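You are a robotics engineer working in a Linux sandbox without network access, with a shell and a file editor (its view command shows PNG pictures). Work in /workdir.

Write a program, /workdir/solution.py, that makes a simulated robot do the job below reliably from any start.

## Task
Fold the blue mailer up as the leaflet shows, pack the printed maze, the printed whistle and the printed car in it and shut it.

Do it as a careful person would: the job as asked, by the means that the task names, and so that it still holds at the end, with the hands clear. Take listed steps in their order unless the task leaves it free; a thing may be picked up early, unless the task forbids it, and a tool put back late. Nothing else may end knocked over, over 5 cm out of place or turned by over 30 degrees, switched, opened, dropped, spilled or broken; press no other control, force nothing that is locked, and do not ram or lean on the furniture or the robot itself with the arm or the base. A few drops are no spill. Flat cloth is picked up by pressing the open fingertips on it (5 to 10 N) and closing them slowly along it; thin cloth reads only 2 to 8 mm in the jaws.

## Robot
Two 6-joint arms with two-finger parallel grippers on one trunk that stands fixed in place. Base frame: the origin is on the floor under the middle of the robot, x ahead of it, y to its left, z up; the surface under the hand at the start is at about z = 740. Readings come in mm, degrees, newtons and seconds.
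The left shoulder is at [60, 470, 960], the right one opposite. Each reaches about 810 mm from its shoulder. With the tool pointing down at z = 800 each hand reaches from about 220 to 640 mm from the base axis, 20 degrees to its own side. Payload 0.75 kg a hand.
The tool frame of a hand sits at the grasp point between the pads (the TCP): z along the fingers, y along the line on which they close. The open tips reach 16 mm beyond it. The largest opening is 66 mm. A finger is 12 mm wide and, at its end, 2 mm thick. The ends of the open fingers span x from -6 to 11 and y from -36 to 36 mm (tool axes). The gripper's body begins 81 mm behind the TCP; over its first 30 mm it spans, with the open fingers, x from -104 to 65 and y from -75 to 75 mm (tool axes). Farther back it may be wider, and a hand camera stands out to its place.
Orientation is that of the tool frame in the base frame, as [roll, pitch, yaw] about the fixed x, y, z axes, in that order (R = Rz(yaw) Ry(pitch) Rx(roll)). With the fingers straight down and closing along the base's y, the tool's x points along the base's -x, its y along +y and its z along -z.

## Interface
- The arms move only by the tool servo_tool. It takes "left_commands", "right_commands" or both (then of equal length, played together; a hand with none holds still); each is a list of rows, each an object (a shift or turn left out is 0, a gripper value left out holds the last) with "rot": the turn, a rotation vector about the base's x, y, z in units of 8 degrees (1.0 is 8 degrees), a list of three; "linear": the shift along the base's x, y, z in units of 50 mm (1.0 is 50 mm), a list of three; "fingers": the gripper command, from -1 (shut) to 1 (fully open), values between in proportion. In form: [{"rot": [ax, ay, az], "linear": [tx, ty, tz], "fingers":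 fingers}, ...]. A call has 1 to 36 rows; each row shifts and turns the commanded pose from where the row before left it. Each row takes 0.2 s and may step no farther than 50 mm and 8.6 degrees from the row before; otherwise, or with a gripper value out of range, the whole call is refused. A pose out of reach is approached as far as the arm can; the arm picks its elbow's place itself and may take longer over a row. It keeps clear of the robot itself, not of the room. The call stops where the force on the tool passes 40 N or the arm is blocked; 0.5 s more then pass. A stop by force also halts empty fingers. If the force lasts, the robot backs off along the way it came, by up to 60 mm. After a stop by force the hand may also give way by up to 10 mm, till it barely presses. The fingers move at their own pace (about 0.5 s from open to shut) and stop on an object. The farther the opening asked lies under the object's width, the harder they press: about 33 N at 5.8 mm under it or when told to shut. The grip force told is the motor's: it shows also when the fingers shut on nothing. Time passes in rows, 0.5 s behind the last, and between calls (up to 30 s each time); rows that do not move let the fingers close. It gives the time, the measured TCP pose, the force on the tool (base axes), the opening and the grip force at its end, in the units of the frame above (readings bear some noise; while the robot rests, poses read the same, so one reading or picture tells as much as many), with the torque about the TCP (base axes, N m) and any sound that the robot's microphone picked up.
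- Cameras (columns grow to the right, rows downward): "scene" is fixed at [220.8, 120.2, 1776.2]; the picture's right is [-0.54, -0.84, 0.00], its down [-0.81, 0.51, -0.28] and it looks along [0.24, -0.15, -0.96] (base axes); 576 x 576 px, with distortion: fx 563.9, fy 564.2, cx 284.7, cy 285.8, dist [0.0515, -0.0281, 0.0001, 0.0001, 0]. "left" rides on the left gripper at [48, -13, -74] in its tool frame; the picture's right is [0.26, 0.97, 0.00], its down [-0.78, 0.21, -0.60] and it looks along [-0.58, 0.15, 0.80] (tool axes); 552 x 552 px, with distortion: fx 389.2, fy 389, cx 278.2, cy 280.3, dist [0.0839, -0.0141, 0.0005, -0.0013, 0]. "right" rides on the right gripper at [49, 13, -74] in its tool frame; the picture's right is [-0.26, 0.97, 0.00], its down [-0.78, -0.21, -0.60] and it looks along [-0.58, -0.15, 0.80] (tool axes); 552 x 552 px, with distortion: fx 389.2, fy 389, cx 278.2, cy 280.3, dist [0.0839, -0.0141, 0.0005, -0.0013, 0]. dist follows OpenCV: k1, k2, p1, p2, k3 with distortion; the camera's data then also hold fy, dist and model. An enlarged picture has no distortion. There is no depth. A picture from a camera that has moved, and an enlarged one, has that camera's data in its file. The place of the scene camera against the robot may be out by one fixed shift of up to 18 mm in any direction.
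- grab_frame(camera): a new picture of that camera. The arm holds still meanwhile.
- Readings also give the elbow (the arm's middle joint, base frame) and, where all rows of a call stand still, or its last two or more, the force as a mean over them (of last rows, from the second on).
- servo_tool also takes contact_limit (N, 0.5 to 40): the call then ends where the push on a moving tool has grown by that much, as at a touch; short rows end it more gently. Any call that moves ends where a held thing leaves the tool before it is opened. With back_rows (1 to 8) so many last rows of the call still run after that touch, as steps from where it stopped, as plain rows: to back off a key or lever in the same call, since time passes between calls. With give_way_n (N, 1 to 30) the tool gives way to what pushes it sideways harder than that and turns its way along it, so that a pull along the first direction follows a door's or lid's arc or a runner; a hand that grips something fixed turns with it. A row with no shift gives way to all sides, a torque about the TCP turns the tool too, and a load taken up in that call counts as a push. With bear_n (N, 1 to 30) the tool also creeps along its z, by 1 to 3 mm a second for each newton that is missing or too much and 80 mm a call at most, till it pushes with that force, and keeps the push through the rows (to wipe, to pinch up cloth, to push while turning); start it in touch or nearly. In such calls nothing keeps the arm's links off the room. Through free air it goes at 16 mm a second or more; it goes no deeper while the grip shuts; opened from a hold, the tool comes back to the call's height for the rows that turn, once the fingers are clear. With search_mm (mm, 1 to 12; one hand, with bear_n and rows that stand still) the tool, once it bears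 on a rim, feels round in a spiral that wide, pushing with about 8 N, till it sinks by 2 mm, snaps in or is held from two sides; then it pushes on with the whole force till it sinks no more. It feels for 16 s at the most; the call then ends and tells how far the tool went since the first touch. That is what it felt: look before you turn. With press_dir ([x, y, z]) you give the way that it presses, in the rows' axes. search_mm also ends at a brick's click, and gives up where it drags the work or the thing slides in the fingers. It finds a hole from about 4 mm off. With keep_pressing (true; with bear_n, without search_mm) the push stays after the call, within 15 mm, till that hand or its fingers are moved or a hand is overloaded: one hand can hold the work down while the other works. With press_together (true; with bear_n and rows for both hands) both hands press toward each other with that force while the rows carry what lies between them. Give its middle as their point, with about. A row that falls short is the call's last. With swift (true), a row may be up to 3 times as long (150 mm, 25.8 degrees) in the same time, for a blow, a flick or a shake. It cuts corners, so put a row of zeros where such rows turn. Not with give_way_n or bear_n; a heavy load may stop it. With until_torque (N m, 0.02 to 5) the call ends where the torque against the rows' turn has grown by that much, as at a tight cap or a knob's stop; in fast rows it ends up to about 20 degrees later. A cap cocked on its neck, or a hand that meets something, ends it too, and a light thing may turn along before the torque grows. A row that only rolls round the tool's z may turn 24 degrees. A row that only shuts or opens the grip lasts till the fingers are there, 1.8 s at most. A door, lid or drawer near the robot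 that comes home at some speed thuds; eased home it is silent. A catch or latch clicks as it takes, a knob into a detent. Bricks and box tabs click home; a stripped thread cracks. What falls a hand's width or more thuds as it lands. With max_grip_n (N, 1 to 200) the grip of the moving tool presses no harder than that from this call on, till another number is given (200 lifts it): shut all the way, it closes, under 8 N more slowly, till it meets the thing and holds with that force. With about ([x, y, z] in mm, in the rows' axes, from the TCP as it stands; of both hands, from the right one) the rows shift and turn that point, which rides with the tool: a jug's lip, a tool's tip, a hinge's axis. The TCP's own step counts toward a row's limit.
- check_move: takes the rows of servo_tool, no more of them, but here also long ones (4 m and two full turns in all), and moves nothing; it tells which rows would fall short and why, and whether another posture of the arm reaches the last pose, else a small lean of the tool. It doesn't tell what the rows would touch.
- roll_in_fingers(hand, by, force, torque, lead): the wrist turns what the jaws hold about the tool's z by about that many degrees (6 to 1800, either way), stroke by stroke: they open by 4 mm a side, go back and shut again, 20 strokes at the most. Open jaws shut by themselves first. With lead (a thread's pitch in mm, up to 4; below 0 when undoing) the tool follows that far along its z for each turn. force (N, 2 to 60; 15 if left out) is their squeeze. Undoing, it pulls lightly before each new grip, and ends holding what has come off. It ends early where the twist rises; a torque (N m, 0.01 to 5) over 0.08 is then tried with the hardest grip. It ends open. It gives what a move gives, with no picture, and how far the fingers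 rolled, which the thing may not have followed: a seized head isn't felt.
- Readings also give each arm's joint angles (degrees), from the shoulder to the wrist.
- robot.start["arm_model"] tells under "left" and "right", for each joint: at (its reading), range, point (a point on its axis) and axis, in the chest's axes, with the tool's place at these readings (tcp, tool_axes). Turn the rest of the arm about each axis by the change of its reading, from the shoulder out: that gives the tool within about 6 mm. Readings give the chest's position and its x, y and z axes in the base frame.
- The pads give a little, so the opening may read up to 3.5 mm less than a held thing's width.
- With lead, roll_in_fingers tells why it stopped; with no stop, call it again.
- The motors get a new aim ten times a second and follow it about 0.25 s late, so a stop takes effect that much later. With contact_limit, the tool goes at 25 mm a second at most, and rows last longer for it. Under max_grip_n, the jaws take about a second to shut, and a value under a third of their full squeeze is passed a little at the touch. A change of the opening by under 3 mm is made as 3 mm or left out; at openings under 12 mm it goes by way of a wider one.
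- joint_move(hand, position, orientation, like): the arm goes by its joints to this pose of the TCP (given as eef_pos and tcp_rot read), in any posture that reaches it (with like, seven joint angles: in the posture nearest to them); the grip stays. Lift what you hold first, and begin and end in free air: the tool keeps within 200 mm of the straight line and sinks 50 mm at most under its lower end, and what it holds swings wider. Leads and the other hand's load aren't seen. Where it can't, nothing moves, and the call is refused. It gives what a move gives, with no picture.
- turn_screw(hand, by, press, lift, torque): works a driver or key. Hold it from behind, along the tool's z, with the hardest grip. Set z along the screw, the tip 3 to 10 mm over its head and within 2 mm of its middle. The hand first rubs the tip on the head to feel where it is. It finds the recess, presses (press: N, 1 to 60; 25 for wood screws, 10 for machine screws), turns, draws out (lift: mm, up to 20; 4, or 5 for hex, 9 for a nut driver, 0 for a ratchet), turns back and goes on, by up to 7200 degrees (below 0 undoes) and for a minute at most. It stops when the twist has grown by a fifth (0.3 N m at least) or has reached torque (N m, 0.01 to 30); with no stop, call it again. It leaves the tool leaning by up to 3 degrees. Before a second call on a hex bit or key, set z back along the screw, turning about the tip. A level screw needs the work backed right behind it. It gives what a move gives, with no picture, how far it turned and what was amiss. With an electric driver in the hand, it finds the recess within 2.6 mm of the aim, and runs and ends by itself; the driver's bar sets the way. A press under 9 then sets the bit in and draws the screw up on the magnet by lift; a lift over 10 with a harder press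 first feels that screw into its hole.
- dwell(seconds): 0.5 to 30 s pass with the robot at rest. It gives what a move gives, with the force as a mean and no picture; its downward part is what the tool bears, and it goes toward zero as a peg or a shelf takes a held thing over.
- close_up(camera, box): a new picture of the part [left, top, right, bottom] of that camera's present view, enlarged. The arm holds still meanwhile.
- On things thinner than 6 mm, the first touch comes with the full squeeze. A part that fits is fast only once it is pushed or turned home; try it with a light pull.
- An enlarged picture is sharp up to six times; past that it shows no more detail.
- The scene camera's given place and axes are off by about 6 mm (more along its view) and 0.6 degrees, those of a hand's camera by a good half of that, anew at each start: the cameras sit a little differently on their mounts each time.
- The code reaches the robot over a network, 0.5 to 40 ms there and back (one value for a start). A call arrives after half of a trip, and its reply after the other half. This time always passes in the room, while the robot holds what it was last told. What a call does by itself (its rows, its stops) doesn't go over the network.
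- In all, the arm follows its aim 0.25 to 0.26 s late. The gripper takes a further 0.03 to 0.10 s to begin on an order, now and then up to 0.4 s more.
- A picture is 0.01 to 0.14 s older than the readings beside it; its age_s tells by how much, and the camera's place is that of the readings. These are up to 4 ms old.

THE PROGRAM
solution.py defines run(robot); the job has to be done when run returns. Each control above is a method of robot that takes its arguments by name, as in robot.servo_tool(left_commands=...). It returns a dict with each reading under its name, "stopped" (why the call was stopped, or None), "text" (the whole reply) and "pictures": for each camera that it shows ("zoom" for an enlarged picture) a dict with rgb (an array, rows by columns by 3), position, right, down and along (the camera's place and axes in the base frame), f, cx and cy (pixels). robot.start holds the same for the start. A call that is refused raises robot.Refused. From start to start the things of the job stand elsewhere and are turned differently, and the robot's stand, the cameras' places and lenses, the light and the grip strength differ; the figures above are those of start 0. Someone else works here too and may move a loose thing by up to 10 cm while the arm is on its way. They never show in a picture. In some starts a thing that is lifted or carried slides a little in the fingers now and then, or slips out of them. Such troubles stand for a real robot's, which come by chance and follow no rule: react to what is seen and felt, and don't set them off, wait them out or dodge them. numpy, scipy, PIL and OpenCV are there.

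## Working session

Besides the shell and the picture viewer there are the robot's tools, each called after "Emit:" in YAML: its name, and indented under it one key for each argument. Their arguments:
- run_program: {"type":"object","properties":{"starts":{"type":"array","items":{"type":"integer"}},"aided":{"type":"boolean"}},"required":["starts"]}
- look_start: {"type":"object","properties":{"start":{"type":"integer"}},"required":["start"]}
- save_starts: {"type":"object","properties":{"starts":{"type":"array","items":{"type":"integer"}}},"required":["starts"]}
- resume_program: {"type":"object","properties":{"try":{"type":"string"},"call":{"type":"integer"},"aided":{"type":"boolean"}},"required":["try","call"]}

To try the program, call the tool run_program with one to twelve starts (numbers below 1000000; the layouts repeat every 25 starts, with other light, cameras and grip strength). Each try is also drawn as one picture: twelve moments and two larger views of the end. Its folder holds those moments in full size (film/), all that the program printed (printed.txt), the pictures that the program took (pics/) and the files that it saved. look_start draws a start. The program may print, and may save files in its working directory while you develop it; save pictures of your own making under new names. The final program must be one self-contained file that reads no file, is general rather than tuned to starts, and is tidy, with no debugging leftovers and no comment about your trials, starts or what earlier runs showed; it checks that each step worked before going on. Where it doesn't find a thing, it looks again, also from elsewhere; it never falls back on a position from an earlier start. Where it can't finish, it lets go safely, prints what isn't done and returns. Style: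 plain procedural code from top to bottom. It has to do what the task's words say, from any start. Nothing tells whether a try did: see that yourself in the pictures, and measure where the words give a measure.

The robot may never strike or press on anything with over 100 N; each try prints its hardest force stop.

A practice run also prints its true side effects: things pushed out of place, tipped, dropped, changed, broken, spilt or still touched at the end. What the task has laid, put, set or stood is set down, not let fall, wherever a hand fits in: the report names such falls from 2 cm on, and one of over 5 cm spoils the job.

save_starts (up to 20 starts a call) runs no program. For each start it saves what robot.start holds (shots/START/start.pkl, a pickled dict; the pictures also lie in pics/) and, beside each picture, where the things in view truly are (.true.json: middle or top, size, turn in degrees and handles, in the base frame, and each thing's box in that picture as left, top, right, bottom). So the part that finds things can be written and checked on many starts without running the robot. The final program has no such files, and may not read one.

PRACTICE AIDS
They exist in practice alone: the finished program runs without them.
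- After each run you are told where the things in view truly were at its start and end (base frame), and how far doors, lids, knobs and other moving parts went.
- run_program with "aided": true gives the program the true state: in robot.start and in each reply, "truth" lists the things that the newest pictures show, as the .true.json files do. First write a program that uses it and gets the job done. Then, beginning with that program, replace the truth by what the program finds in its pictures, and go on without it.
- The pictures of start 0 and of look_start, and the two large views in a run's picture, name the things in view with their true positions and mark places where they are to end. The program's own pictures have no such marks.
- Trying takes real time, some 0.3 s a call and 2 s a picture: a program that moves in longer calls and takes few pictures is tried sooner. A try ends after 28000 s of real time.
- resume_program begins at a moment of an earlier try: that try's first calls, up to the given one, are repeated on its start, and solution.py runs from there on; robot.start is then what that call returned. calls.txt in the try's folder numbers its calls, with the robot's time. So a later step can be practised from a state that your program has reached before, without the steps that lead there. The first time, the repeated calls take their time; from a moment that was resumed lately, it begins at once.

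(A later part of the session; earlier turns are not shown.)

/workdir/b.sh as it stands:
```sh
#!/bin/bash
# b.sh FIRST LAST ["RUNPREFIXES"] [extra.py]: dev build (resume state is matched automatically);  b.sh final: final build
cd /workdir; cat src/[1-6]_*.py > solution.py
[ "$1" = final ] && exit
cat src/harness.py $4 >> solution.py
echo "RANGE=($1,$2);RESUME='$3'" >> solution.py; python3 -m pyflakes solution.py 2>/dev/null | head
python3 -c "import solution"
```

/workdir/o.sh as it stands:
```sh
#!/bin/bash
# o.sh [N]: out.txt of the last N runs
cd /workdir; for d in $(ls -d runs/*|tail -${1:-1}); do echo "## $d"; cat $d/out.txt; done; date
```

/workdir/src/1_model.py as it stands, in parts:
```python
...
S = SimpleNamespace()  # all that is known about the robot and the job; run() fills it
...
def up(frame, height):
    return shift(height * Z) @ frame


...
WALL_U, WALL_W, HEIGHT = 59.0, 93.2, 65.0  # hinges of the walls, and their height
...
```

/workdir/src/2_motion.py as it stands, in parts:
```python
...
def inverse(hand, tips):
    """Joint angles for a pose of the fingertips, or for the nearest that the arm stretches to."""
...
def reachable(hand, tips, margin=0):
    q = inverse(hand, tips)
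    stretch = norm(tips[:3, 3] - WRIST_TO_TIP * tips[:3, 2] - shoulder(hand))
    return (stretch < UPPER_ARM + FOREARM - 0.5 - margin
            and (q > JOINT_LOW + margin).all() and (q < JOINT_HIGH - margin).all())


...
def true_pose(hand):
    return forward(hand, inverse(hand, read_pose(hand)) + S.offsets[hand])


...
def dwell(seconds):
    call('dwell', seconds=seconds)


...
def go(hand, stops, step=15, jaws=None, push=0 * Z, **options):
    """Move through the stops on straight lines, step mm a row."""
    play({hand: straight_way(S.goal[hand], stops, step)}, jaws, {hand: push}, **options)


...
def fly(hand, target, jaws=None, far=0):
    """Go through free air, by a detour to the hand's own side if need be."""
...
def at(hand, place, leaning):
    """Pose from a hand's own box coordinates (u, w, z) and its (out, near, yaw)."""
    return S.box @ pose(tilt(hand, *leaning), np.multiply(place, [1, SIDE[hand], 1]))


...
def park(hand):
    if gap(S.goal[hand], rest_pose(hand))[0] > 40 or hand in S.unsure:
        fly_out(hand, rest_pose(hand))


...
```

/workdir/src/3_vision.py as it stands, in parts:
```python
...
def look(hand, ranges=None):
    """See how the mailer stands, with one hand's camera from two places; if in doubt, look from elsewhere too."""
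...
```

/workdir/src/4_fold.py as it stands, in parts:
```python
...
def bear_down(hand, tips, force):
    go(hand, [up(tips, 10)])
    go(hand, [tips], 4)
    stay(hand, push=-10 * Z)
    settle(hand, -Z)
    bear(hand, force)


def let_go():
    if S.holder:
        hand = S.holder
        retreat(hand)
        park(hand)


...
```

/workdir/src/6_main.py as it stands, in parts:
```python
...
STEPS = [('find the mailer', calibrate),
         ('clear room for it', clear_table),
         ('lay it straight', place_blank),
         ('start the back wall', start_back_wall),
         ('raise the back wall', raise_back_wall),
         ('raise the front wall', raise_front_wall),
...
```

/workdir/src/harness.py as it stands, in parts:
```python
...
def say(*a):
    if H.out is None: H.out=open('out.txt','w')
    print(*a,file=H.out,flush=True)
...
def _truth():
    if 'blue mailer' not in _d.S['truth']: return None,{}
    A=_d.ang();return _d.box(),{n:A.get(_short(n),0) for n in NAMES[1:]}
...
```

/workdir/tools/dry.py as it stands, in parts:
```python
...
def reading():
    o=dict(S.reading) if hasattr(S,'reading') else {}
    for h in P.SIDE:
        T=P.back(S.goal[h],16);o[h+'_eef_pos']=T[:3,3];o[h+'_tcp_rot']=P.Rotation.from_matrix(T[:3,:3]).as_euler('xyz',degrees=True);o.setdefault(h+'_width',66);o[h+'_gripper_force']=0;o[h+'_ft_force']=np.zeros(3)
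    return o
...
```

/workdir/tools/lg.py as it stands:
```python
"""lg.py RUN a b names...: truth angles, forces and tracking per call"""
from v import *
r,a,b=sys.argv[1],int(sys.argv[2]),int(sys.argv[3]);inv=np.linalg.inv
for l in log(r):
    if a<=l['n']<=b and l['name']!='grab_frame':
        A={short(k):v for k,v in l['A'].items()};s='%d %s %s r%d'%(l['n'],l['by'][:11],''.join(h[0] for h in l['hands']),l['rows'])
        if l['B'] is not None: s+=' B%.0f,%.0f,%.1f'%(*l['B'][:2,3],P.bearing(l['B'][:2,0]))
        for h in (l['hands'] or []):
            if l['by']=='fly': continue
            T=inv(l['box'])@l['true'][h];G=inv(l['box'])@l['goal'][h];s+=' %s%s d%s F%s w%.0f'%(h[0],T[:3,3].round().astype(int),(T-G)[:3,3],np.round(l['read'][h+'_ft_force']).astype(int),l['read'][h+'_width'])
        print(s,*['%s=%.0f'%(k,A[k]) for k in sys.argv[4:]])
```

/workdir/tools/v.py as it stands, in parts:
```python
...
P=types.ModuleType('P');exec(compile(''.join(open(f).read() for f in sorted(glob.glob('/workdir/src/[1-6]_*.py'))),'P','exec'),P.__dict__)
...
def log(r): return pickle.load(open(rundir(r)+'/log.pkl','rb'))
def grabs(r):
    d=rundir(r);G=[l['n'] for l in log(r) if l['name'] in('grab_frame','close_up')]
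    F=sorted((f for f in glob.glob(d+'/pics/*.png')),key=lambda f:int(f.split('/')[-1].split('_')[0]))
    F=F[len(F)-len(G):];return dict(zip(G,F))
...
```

```bash
cd /workdir; tail -12 runs/082_start21/out.txt; python3 tools/lg.py 082,21 622 655 topL innerL lid | cut -c1-170
```

```text
   613 see 0.71 399,-18,-0.5 e2,-1,0.4 lid=-1 earBL=93(90) outerR=84(90)
    close 617 fold_wing l.cube/wingL=-1
   624 see 0.82 400,-18,-0.8 e3,-0,0.1 lid=-1(-4) earBL=93(90) wingL=95(97) outerR=85(90)
== step 12 call 624 t 1443 real 842
624 close_lid
   637 see 0.81 397,-16,-1.0 e0,2,-0.0 lid=-1 topL=83(85) innerL=98(95)
    close 640 close_lid r.rail/tuck=-1
   650 LOST 0.00 397,-16,-1.0 e20,-290,-6.9 back=89(91) lid=91 tuck=88 earBL=93(90)
   654 LOST 0.00 397,-16,-1.0 e20,-290,-6.9 earBL=93(90)
    SETBACK 654 look the mailer is not where it was
654 recover
== step 13 call 655 t 1537 real 908
623 fly l r6 B397,-18,-0.9 topL=81 innerL=99 lid=-4
625 retreat r r16 B397,-18,-0.9 r[-102  -18  110] d[0.7 0.1 0.5] F[ 7 10 -4] w66 topL=81 innerL=99 lid=-1
626 fly r r17 B397,-18,-0.8 topL=81 innerL=99 lid=-1
627 fly l r9 B397,-18,-0.8 topL=81 innerL=99 lid=-1
628 hold l r1 B397,-18,-0.8 l[ -9  89 149] d[ 1.   0.5 -1.5] F[-7  3  4] w0 topL=81 innerL=99 lid=-1
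629 bear_down l r5 B397,-18,-0.8 l[-8 89 79] d[ 1.8  0.9 -1.8] F[-7  4  5] w0 topL=81 innerL=99 lid=-1
630 bear_down l r3 B397,-18,-0.8 l[-8 89 70] d[ 1.6  1.1 -1.3] F[-7  3  6] w0 topL=81 innerL=99 lid=-1
631 bear_down l r2 B397,-18,-0.8 l[-8 89 68] d[ 1.8  1.2 -2.5] F[-5  3 16] w0 topL=81 innerL=99 lid=-1
632 bear l r2 B397,-18,-0.8 l[-8 88 69] d[1.7 0.5 0.1] F[-8  3 17] w0 topL=81 innerL=98 lid=-1
633 bear l r2 B397,-18,-0.8 l[-8 88 69] d[1.7 0.5 0.1] F[-4  2 18] w0 topL=81 innerL=98 lid=-1
634 fly r r11 B397,-18,-0.8 topL=83 innerL=96 lid=-1
636 fly r r12 B397,-18,-0.9 topL=85 innerL=95 lid=-1
638 fly r r19 B397,-18,-0.8 topL=86 innerL=93 lid=-1
639 close_lid r r4 B397,-18,-0.8 r[ 47   3 199] d[1.6 0.5 2. ] F[-7 -8  2] w44 topL=86 innerL=93 lid=-0
640 close_lid r r36 B397,-18,-0.8 r[-30   2  81] d[-3.8  1.1 -2.7] F[-2  0  5] w42 topL=86 innerL=93 lid=73
641 press_lid r r10 B397,-19,-0.9 r[-47  -4  65] d[ 2.3 -2.1 -1.3] F[-4 -8  4] w44 topL=86 innerL=93 lid=91
642 press_lid r r2 B397,-19,-0.9 r[-47  -4  64] d[ 2.  -2.1 -2.2] F[-2 -4  7] w44 topL=86 innerL=93 lid=91
643 press_lid  r0 B397,-18,-0.9 topL=86 innerL=93 lid=91
644 press_lid r r9 B397,-18,-0.9 r[-46  -3 137] d[ 3.4 -1.2  1.1] F[ 1  0 -6] w44 topL=86 innerL=93 lid=91
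645 retreat l r13 B394,-16,0.3 l[ -6  89 146] d[ 0.7  2.8 -5. ] F[ 9 -3 -7] w0 topL=85 innerL=94 lid=91
646 fly l r15 B347,270,5.9 topL=84 innerL=95 lid=91
647 fly r r17 B347,270,5.9 topL=84 innerL=95 lid=91
649 fly r r6 B347,270,5.9 topL=84 innerL=95 lid=91
651 fly r r6 B347,270,5.9 topL=84 innerL=95 lid=91
653 fly r r11 B347,270,5.9 topL=84 innerL=95 lid=91
655 fly r r12 B347,270,5.9 topL=84 innerL=95 lid=91
```

```bash
cd /workdir; python3 tools/ev.py 082 2>&1 | grep -v "slip\|close:\|SETBACK" | cut -c1-330; for s in 15 19 23 20 5 22; do tail -4 runs/082_start$s/out.txt | grep see; done
```

```text
082_start11 == step 13 call 616 t 1477 real 854 ['misfit 0.33'] | drag x2, straighten back x1, straighten front x1, flatten_wing right x1
082_start14 == step 13 call 652 t 1544 real 892 ['misfit 0.47'] | drag x3, straighten back x1, straighten front x1, latch_side left x1, flatten_wing right x1
082_start15 == step 12 call 832 t 1840 real 1022 ['misfit 0.50'] | drag x3, pry_front x8, recover x7, straighten back x1, straighten front x1, pull x2, flatten_wing right x1
     220 STOP  stopped in row 3 (left hand): the force on the tool passed its limit pry
     248 STOP  stopped in row 4 (left hand): the force on the tool passed its limit pry
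     276 STOP  stopped in row 3 (left hand): the force on the tool passed its limit pry
     304 STOP  stopped in row 4 (left hand): the force on the tool passed its limit pry
     332 STOP  stopped in row 11 (left hand): the force on the tool passed its limitpry
     379 STOP  stopped in row 4 (left hand): the force on the tool passed its limit pry
     406 STOP  stopped in row 4 (left hand): the force on the tool passed its limit pry
     GIVEUP the left wing is not inside
082_start17 == step 13 call 754 t 1728 real 983 ['misfit 0.36'] | drag x4, pry_front x4, recover x2, straighten back x1, straighten front x1, latch_side left x1, flatten_wing right x1
     241 STOP  stopped in row 10 (left hand): the force on the tool passed its limitpry
     315 STOP  stopped in row 3 (left hand): the force on the tool passed its limit pry
082_start18 == step 13 call 793 t 1896 real 1123 ['misfit 0.65', 'misfit 0.59'] | drag x3, pry_front x3, recover x2, pull x2, straighten back x1, straighten front x1, flatten_wing right x1
     315 STOP  stopped in row 3 (left hand): the force on the tool passed its limit pry
     343 STOP  stopped in row 3 (left hand): the force on the tool passed its limit pry
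     471 LOST 0.56 396,-101,-0.1 e4,5,0.2
082_start19 == step 12 call 661 t 1536 real 894 ['misfit 0.52'] | drag x3, straighten back x1, straighten front x1, roll_side left x2, recover x1, latch_side left x1, flatten_wing right x1
     395 STOP  stopped in row 2 (right hand): the force on the tool passed its limitstay
     GIVEUP the left wing is not inside
082_start20 == step 12 call 660 t 1529 real 903 ['misfit 0.49'] | drag x3, straighten back x1, straighten front x1, latch_side left x1, flatten_wing right x1, lift_side right x2, recover x1, latch_side right x1
     462 STOP  stopped in row 10 (right hand): the force on the tool passed its limilift_side
     GIVEUP the left wing is not inside
082_start21 == step 13 call 655 t 1537 real 908 ['misfit 0.51'] | drag x3, straighten back x1, straighten front x1, flatten_wing right x1, pack maze x2, recover x2
     650 LOST 0.00 397,-16,-1.0 e20,-290,-6.9 back=89(91) lid=91 tuck=88 earBL=93(90)
     654 LOST 0.00 397,-16,-1.0 e20,-290,-6.9 earBL=93(90)
082_start22 == step 13 call 644 t 1533 real 877 ['misfit 0.50'] | drag x3, straighten back x1, straighten front x1, flatten_wing right x1
082_start23 == step 12 call 665 t 1574 real 909 ['misfit 0.35'] | drag x4, pry_front x2, recover x1, straighten back x1, straighten front x1, pull x2, flatten_wing right x1
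     260 STOP  stopped in row 3 (left hand): the force on the tool passed its limit pry
     GIVEUP the left wing is not inside
082_start3 == step 13 call 746 t 1726 real 993 ['misfit 0.48'] | drag x2, pry_front x4, recover x4, pull x2, straighten back x1, straighten front x1, flatten_wing right x1, pry_side right x2, pack car x2
     222 STOP  stopped in row 13 (left hand): the force on the tool passed its limitpry
     250 STOP  stopped in row 10 (left hand): the force on the tool passed its limitpry
     278 STOP  stopped in row 4 (left hand): the force on the tool passed its limit pry
082_start5 == step 12 call 646 t 1506 real 866 ['misfit 0.33'] | drag x2, pry_front x2, recover x1, straighten back x1, pull x2, straighten front x1, latch_side left x1, flatten_wing right x1
     210 STOP  stopped in row 4 (left hand): the force on the tool passed its limit pry
     GIVEUP the left wing is not inside
   845 see 0.82 395,-12,-0.7 e2,3,0.5 lid=-1 topL=82(85) innerL=98(94)
   858 see 0.85 395,-11,-0.7 e2,4,0.5 back=90 lid=92 tuck=85(88) topL=82(88) innerL=98(92) wingL=32(99) wingR=76(100)
   674 see 0.75 394,-14,-0.4 e-1,-1,-0.4 lid=-0 topL=82(88) innerL=98(92)
   687 see 0.77 396,-14,0.2 e-0,-1,-0.7 lid=96(92) tuck=80(88) topL=82(89) innerL=98(90) wingL=45(95)
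   694 see 0.77 393,-12,0.0 e5,4,0.3 back=90 lid=94(91) tuck=81(88) topL=81(89) innerL=98(90) wingL=40(95) earFR=83(90) wingR=76(95)
   673 see 0.76 392,-15,0.9 e-3,-3,-0.3 lid=-1 topL=79(87) innerL=98(93) topR=82(92) innerR=98(88)
   686 see 0.78 393,-16,0.6 e-2,-4,-0.6 back=90 lid=99(91) tuck=82(88) topL=78(87) innerL=97(92) wingL=28(97) topR=82(92) innerR=98(88) wingR=78(94)
   659 see 0.78 394,-15,0.3 e7,3,0.6 lid=-2 topL=81(88) innerL=98(91)
   672 see 0.73 395,-15,0.2 e7,3,0.8 back=89(91) lid=96(91) tuck=88 topL=81(89) innerL=98(90) wingL=30(97) wingR=78(97)
   630 see 0.75 395,-14,-0.0 e1,3,0.9 lid=-1 topL=80(86) innerL=98(93)
   643 see 0.75 396,-13,0.3 e0,3,0.6 lid=96(92) tuck=80(88) topL=80(87) innerL=98(92)
```

```bash
cd /workdir; ls runs/082_start21/film/; python3 - <<'E'
import sys;sys.path.insert(0,'tools')
from v import *
g=grabs('082,21');print({k:v[-14:] for k,v in g.items() if k>630})
L={l['n']:l for l in log('082,21')}
for n in (633,638,644,645,646,655):
    l=L[n];T=np.linalg.inv(l['B'])@l['true']['left'];print(n,T[:3,3],T[:3,2].round(2),l['read']['left_ft_force'],l['age'].get(''),l['B'][:3,3])
E
```

```text
00_0s.png
01_44s.png
02_98s.png
03_144s.png
04_226s.png
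05_335s.png
06_529s.png
07_758s.png
08_943s.png
09_1123s.png
10_1386s.png
11_1537s.png
{635: '/693_right.png', 637: '/695_right.png', 648: '/706_right.png', 650: '/708_right.png', 652: '/710_right.png', 654: '/712_right.png'}
633 [-5.  88.7 68.5] [ 0.  -0.9 -0.3] [-4.3, 1.7, 18.2] 82 [396.8 -18.1 740. ]
638 [-5.  88.5 68.1] [-0.  -0.9 -0.3] [-2.0, 1.3, 16.8] 87 [396.9 -18.1 740. ]
644 [-4.9 89.4 67.4] [ 0.  -0.9 -0.3] [-0.8, 1.3, 17.5] 93 [397.5 -18.4 740. ]
645 [ -1.4  88.6 146. ] [-0.  -0.9 -0.3] [8.6, -3.4, -7.4] 94 [394.  -15.6 740. ]
646 [ 19.1  68.6 188.1] [-0. -0. -1.] [7.8, -3.3, -0.4] 95 [347.1 270.3 740. ]
655 [ 18.2  71.1 189.6] [-0.  0. -1.] [3.5, -2.0, -1.6] 104 [347.1 270.3 740. ]
```

View /workdir/runs/082_start21/film.png

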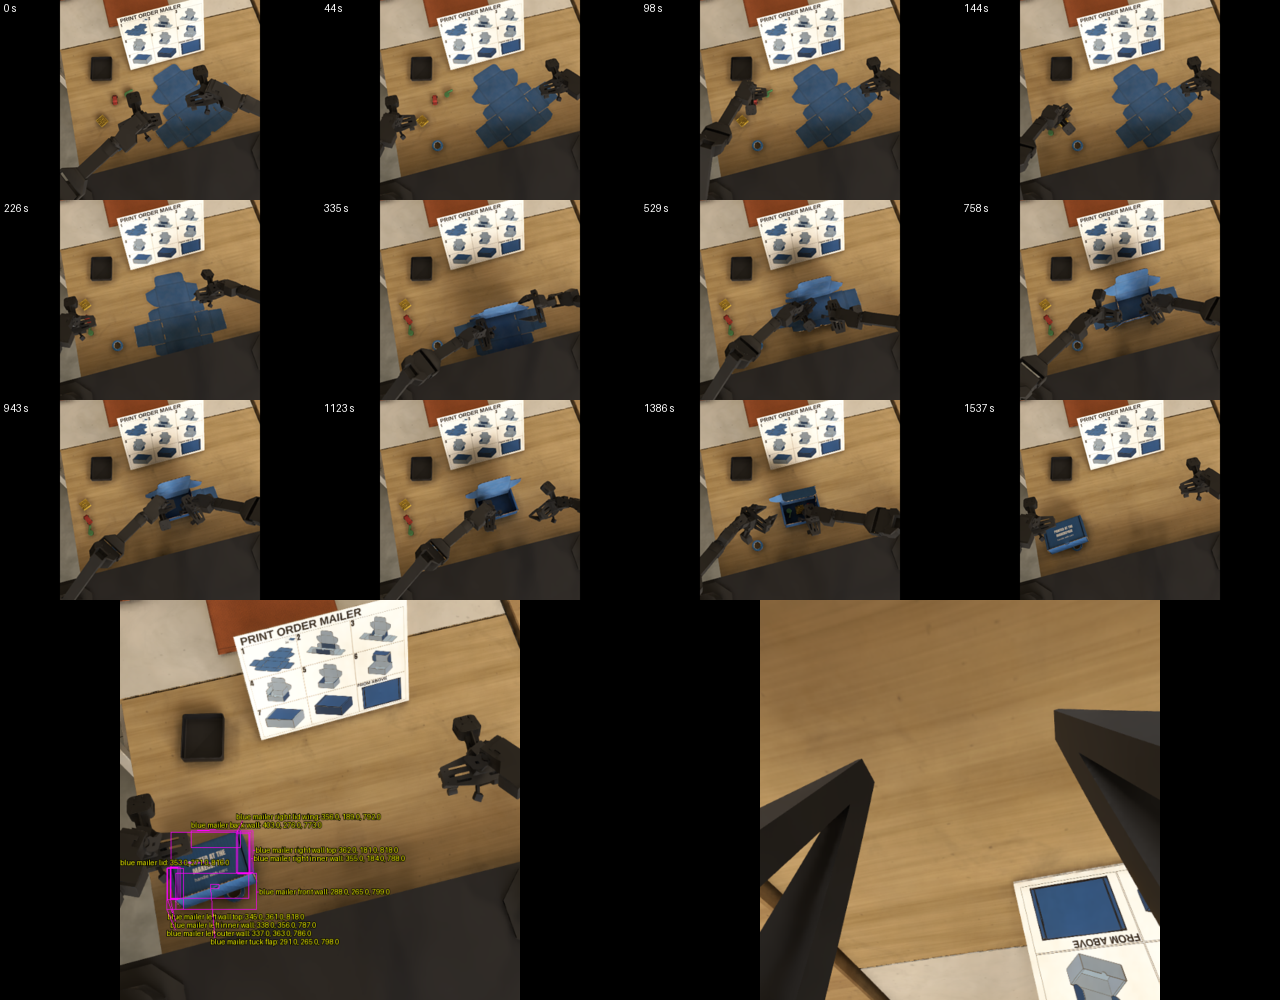

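```bash
cd /workdir; cat > exp/x1.py <<'E'
def _top():
    t=_d.S['truth']['blue mailer left wall top'];return np.array(t['centre']),_truth()[1]['left top']
def _x():
    hand='left';let_go();park('right');look('right');park('right')
    for lean,w in GEOM:
        for force in FORCES:
            tips=at(hand,(-10,w,HEIGHT+6+(lean-71)/6),(lean,0,180))
            fly(hand,up(tips,45),0);bear_down(hand,tips,force);dwell(30)
            F=S.reading['left_ft_force'];T=inv(_truth()[0])@true_pose(hand);a=_top()
            go(hand,[up(S.goal[hand],14)],5);b=_top()
            stuck=b[0][2]>a[0][2]+3
            say('lean',lean,'w',w,'force',force,'F',np.round(F),'tip',T[:3,3],'top %.0f'%a[1],'STUCK' if stuck else '',b[0])
            if stuck: return
            go(hand,[up(tips,45)])
STEPS[12]=('x',_x)
GEOM=[(81,86.5),(78,87.5),(71,88)];FORCES=(8,14,20,26)
E
./b.sh 12 13 "082" exp/x1.py
```

```text
(no output)
```

Emit:
resume_program:
  try: "082_start21"
  call: 624
  aided: true

```text
start 21: the program ran to its end; ended at 1537 s after 24 calls; force stops 0; side effects: order box left roll is still touched; picture: runs/083_start21/film.png
truly, at the start (base frame, mm): blue mailer middle [345.0, -199.0, 741.0], turned -68.0 degrees; printed maze middle [426.0, 280.0, 748.0], turned -150.0 degrees; blue mailer inside top [349.0, -198.0, 743.0], turned -68.0 degrees; printed whistle middle [535.0, 118.0, 748.0], turned -75.0 degrees; printed car middle [519.0, 197.0, 749.0], turned 172.0 degrees; blue mailer front wall middle [260.0, -233.0, 741.0], turned to 0.0 degrees (shut 90.0, open 0.0); blue mailer left outer wall middle [298.0, -82.0, 741.0], turned to -0.0 degrees (shut 90.0, open 0.0); blue mailer left front ear middle [218.0, -125.0, 741.0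], turned to -0.0 degrees (shut 90.0, open 0.0); blue mailer back wall middle [430.0, -165.0, 741.0], turned to -0.0 degrees (shut 90.0, open 0.0); blue mailer left inner wall middle [272.0, -16.0, 741.0], turned to 0.0 degrees (shut 90.0, open 0.0); transfer tape middle [285.0, 230.0, 750.0], turned -99.0 degrees; blue mailer left wall top middle [285.0, -49.0, 741.0], turned to 0.0 degrees (shut 90.0, open 0.0); blue mailer left back ear middle [386.0, -58.0, 741.0], turned to 0.0 degrees (shut 90.0, open 0.0); blue mailer right outer wall middle [391.0, -316.0, 741.0], turned to -0.0 degrees (shut 90.0, open 0.0); blue mailer right front ear middle [304.0, -341.0, 741.0], turned to -0.0 degrees (shut 90.0, open 0.0); blue mailer right back ear middle [472.0, -274.0, 741.0], turned to 0.0 degrees (shut 90.0, open 0.0)
truly, at the end (base frame, mm): blue mailer middle [397.0, -19.0, 753.0], turned -91.0 degrees; printed maze middle [410.0, -18.0, 763.0], turned 179.0 degrees; blue mailer inside top [401.0, -19.0, 754.0], turned -91.0 degrees; printed whistle middle [406.0, 43.0, 762.0], turned 159.0 degrees; printed car middle [409.0, -70.0, 764.0], turned -180.0 degrees; blue mailer left wall top middle [399.0, 72.0, 818.0], turned to 81.2 degrees (shut 90.0, open 0.0); blue mailer left outer wall middle [399.0, 75.0, 785.0], turned to 89.6 degrees (shut 90.0, open 0.0); blue mailer left inner wall middle [399.0, 68.0, 786.0], turned to 98.1 degrees (shut 90.0, open 0.0); blue mailer left front ear middle [366.0, 72.0, 783.0], turned to 89.5 degrees (shut 90.0, open 0.0); blue mailer left lid wing middle [436.0, 61.0, 876.0], turned to 97.3 degrees (shut 90.0, open 0.0); blue mailer front wall middle [338.0, -18.0, 785.0], turned to 89.8 degrees (shut 90.0, open 0.0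); blue mailer back wall middle [457.0, -19.0, 786.0], turned to 89.5 degrees (shut 90.0, open 0.0); blue mailer lid middle [459.0, -18.0, 875.0], turned to -1.2 degrees (shut 90.0, open 0.0); blue mailer tuck flap middle [435.0, -17.0, 947.0], turned to 62.6 degrees (shut 90.0, open 0.0); transfer tape middle [285.0, 230.0, 750.0], turned -99.0 degrees; blue mailer right inner wall middle [396.0, -105.0, 788.0], turned to 97.9 degrees (shut 90.0, open 0.0)
truly, parts that move: blue mailer front wall turns from 90 (shut) to 0 (open) degrees: 0 at the start, 0 to 149.2 on the way, 89.8 at the end; blue mailer left outer wall turns from 90 (shut) to 0 (open) degrees: -0 at the start, -0.2 to 90.4 on the way, 89.6 at the end; blue mailer left front ear turns from 90 (shut) to 0 (open) degrees: -0 at the start, -31.4 to 149.7 on the way, 89.5 at the end; blue mailer back wall turns from 90 (shut) to 0 (open) degrees: -0 at the start, -0.1 to 92.3 on the way, 89.5 at the end; blue mailer left inner wall turns from 90 (shut) to 0 (open) degrees: 0 at the start, 0 to 108.8 on the way, 98.1 at the end; blue mailer left wall top turns from 90 (shut) to 0 (open) degrees: 0 at the start, -0.2 to 99.2 on the way, 81.2 at the end; blue mailer left back ear turns from 90 (shut) to 0 (open) degrees: 0 at the start, -27 to 152.4 on the way, 89.5 at the end; blue mailer right outer wall turns from 90 (shut) to 0 (open) degrees: -0 at the start, -0.1 to 90.4 on the way, 89.6 at the end
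ok
```

```bash
cd /workdir; ./o.sh | grep -v close
```

```text
## runs/083_start21
resumed 082_start21 12 mismatch 0.4
== step 12 call 624 t 1443 real 566
   630 see 0.80 397,-16,-0.9 e-0,2,-0.2 topL=83(81) earBL=93(90) wingL=97 outerR=88 earFR=91(90) wingR=97
lean 81 w 86.5 force 8 F [-2.  2. 14.] tip [-8.  89.6 68.5] top 81  [399.  72. 807.]
lean 81 w 86.5 force 14 F [-2.  1. 19.] tip [-8.7 90.9 67.5] top 81 STUCK [399.  72. 818.]
== step 13 call 648 t 1538 real 616
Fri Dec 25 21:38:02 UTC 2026
```

```bash
cd /workdir; cat > /tmp/d.py <<'E'
import sys;sys.path.insert(0,'/workdir/tools')
from v import *
S=P.S
for hand,box in (('left',P.PACKING_PLACE),('left',P.WORK_PLACE),('right',P.WORK_PLACE)):
    S.box=box
    for l in ((80,0,90),(70,0,90),(60,0,90),(78,0,-90),(60,0,-90)):
        print(hand,box[1,3],l,[(P.reachable(hand,T,5),P.inverse(hand,T).round().astype(int).tolist()) for T in [P.at(hand,(0,87,z),l) for z in (74,154)]])
E
python3 /tmp/d.py
```

```text
left -15.0 (80, 0, 90) [(np.True_, [29, 46, 109, 113, 69, 23]), (np.True_, [29, 33, 113, 109, 66, 33])]
left -15.0 (70, 0, 90) [(np.True_, [30, 40, 110, 107, 58, 30]), (np.True_, [30, 28, 112, 100, 55, 43])]
left -15.0 (60, 0, 90) [(np.True_, [32, 36, 109, 97, 48, 41]), (np.True_, [32, 24, 109, 87, 47, 57])]
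left -15.0 (78, 0, -90) [(np.True_, [29, 45, 110, 112, 67, -156]), (np.True_, [29, 32, 113, 107, 64, -145])]
left -15.0 (60, 0, -90) [(np.True_, [32, 36, 109, 97, 48, -139]), (np.True_, [32, 24, 109, 87, 47, -123])]
left -100.0 (80, 0, 90) [(np.True_, [39, 50, 97, 119, 61, 28]), (np.True_, [39, 38, 101, 115, 58, 37])]
left -100.0 (70, 0, 90) [(np.True_, [40, 46, 97, 111, 51, 37]), (np.True_, [40, 34, 99, 103, 48, 49])]
left -100.0 (60, 0, 90) [(np.True_, [41, 42, 96, 98, 41, 51]), (np.True_, [41, 32, 96, 86, 41, 66])]
left -100.0 (78, 0, -90) [(np.True_, [39, 49, 97, 118, 59, -150]), (np.True_, [39, 37, 100, 113, 55, -141])]
left -100.0 (60, 0, -90) [(np.True_, [41, 42, 96, 98, 41, -129]), (np.True_, [41, 32, 96, 86, 41, -114])]
right -100.0 (80, 0, 90) [(np.True_, [12, 43, 119, 98, 77, 18]), (np.True_, [12, 29, 122, 96, 76, 29])]
right -100.0 (70, 0, 90) [(np.True_, [13, 37, 120, 94, 66, 24]), (np.True_, [13, 23, 122, 89, 66, 38])]
right -100.0 (60, 0, 90) [(np.True_, [16, 31, 121, 88, 56, 33]), (np.True_, [16, 18, 121, 80, 58, 49])]
right -100.0 (78, 0, -90) [(np.True_, [12, 42, 119, 98, 75, -161]), (np.True_, [12, 28, 122, 94, 74, -149])]
right -100.0 (60, 0, -90) [(np.True_, [16, 31, 121, 88, 56, -147]), (np.True_, [16, 18, 121, 80, 58, -131])]
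```

```bash
cd /workdir && wc -l src/*.py && cat b.sh
```

```text
  228 src/1_model.py
  323 src/2_motion.py
  385 src/3_vision.py
  516 src/4_fold.py
  204 src/5_toys.py
  202 src/6_main.py
   91 src/harness.py
 1949 total
#!/bin/bash
# b.sh FIRST LAST ["RUNPREFIXES"] [extra.py]: dev build (resume state is matched automatically);  b.sh final: final build
cd /workdir; cat src/[1-6]_*.py > solution.py
[ "$1" = final ] && exit
cat src/harness.py $4 >> solution.py
echo "RANGE=($1,$2);RESUME='$3'" >> solution.py; python3 -m pyflakes solution.py 2>/dev/null | head
python3 -c "import solution"
```

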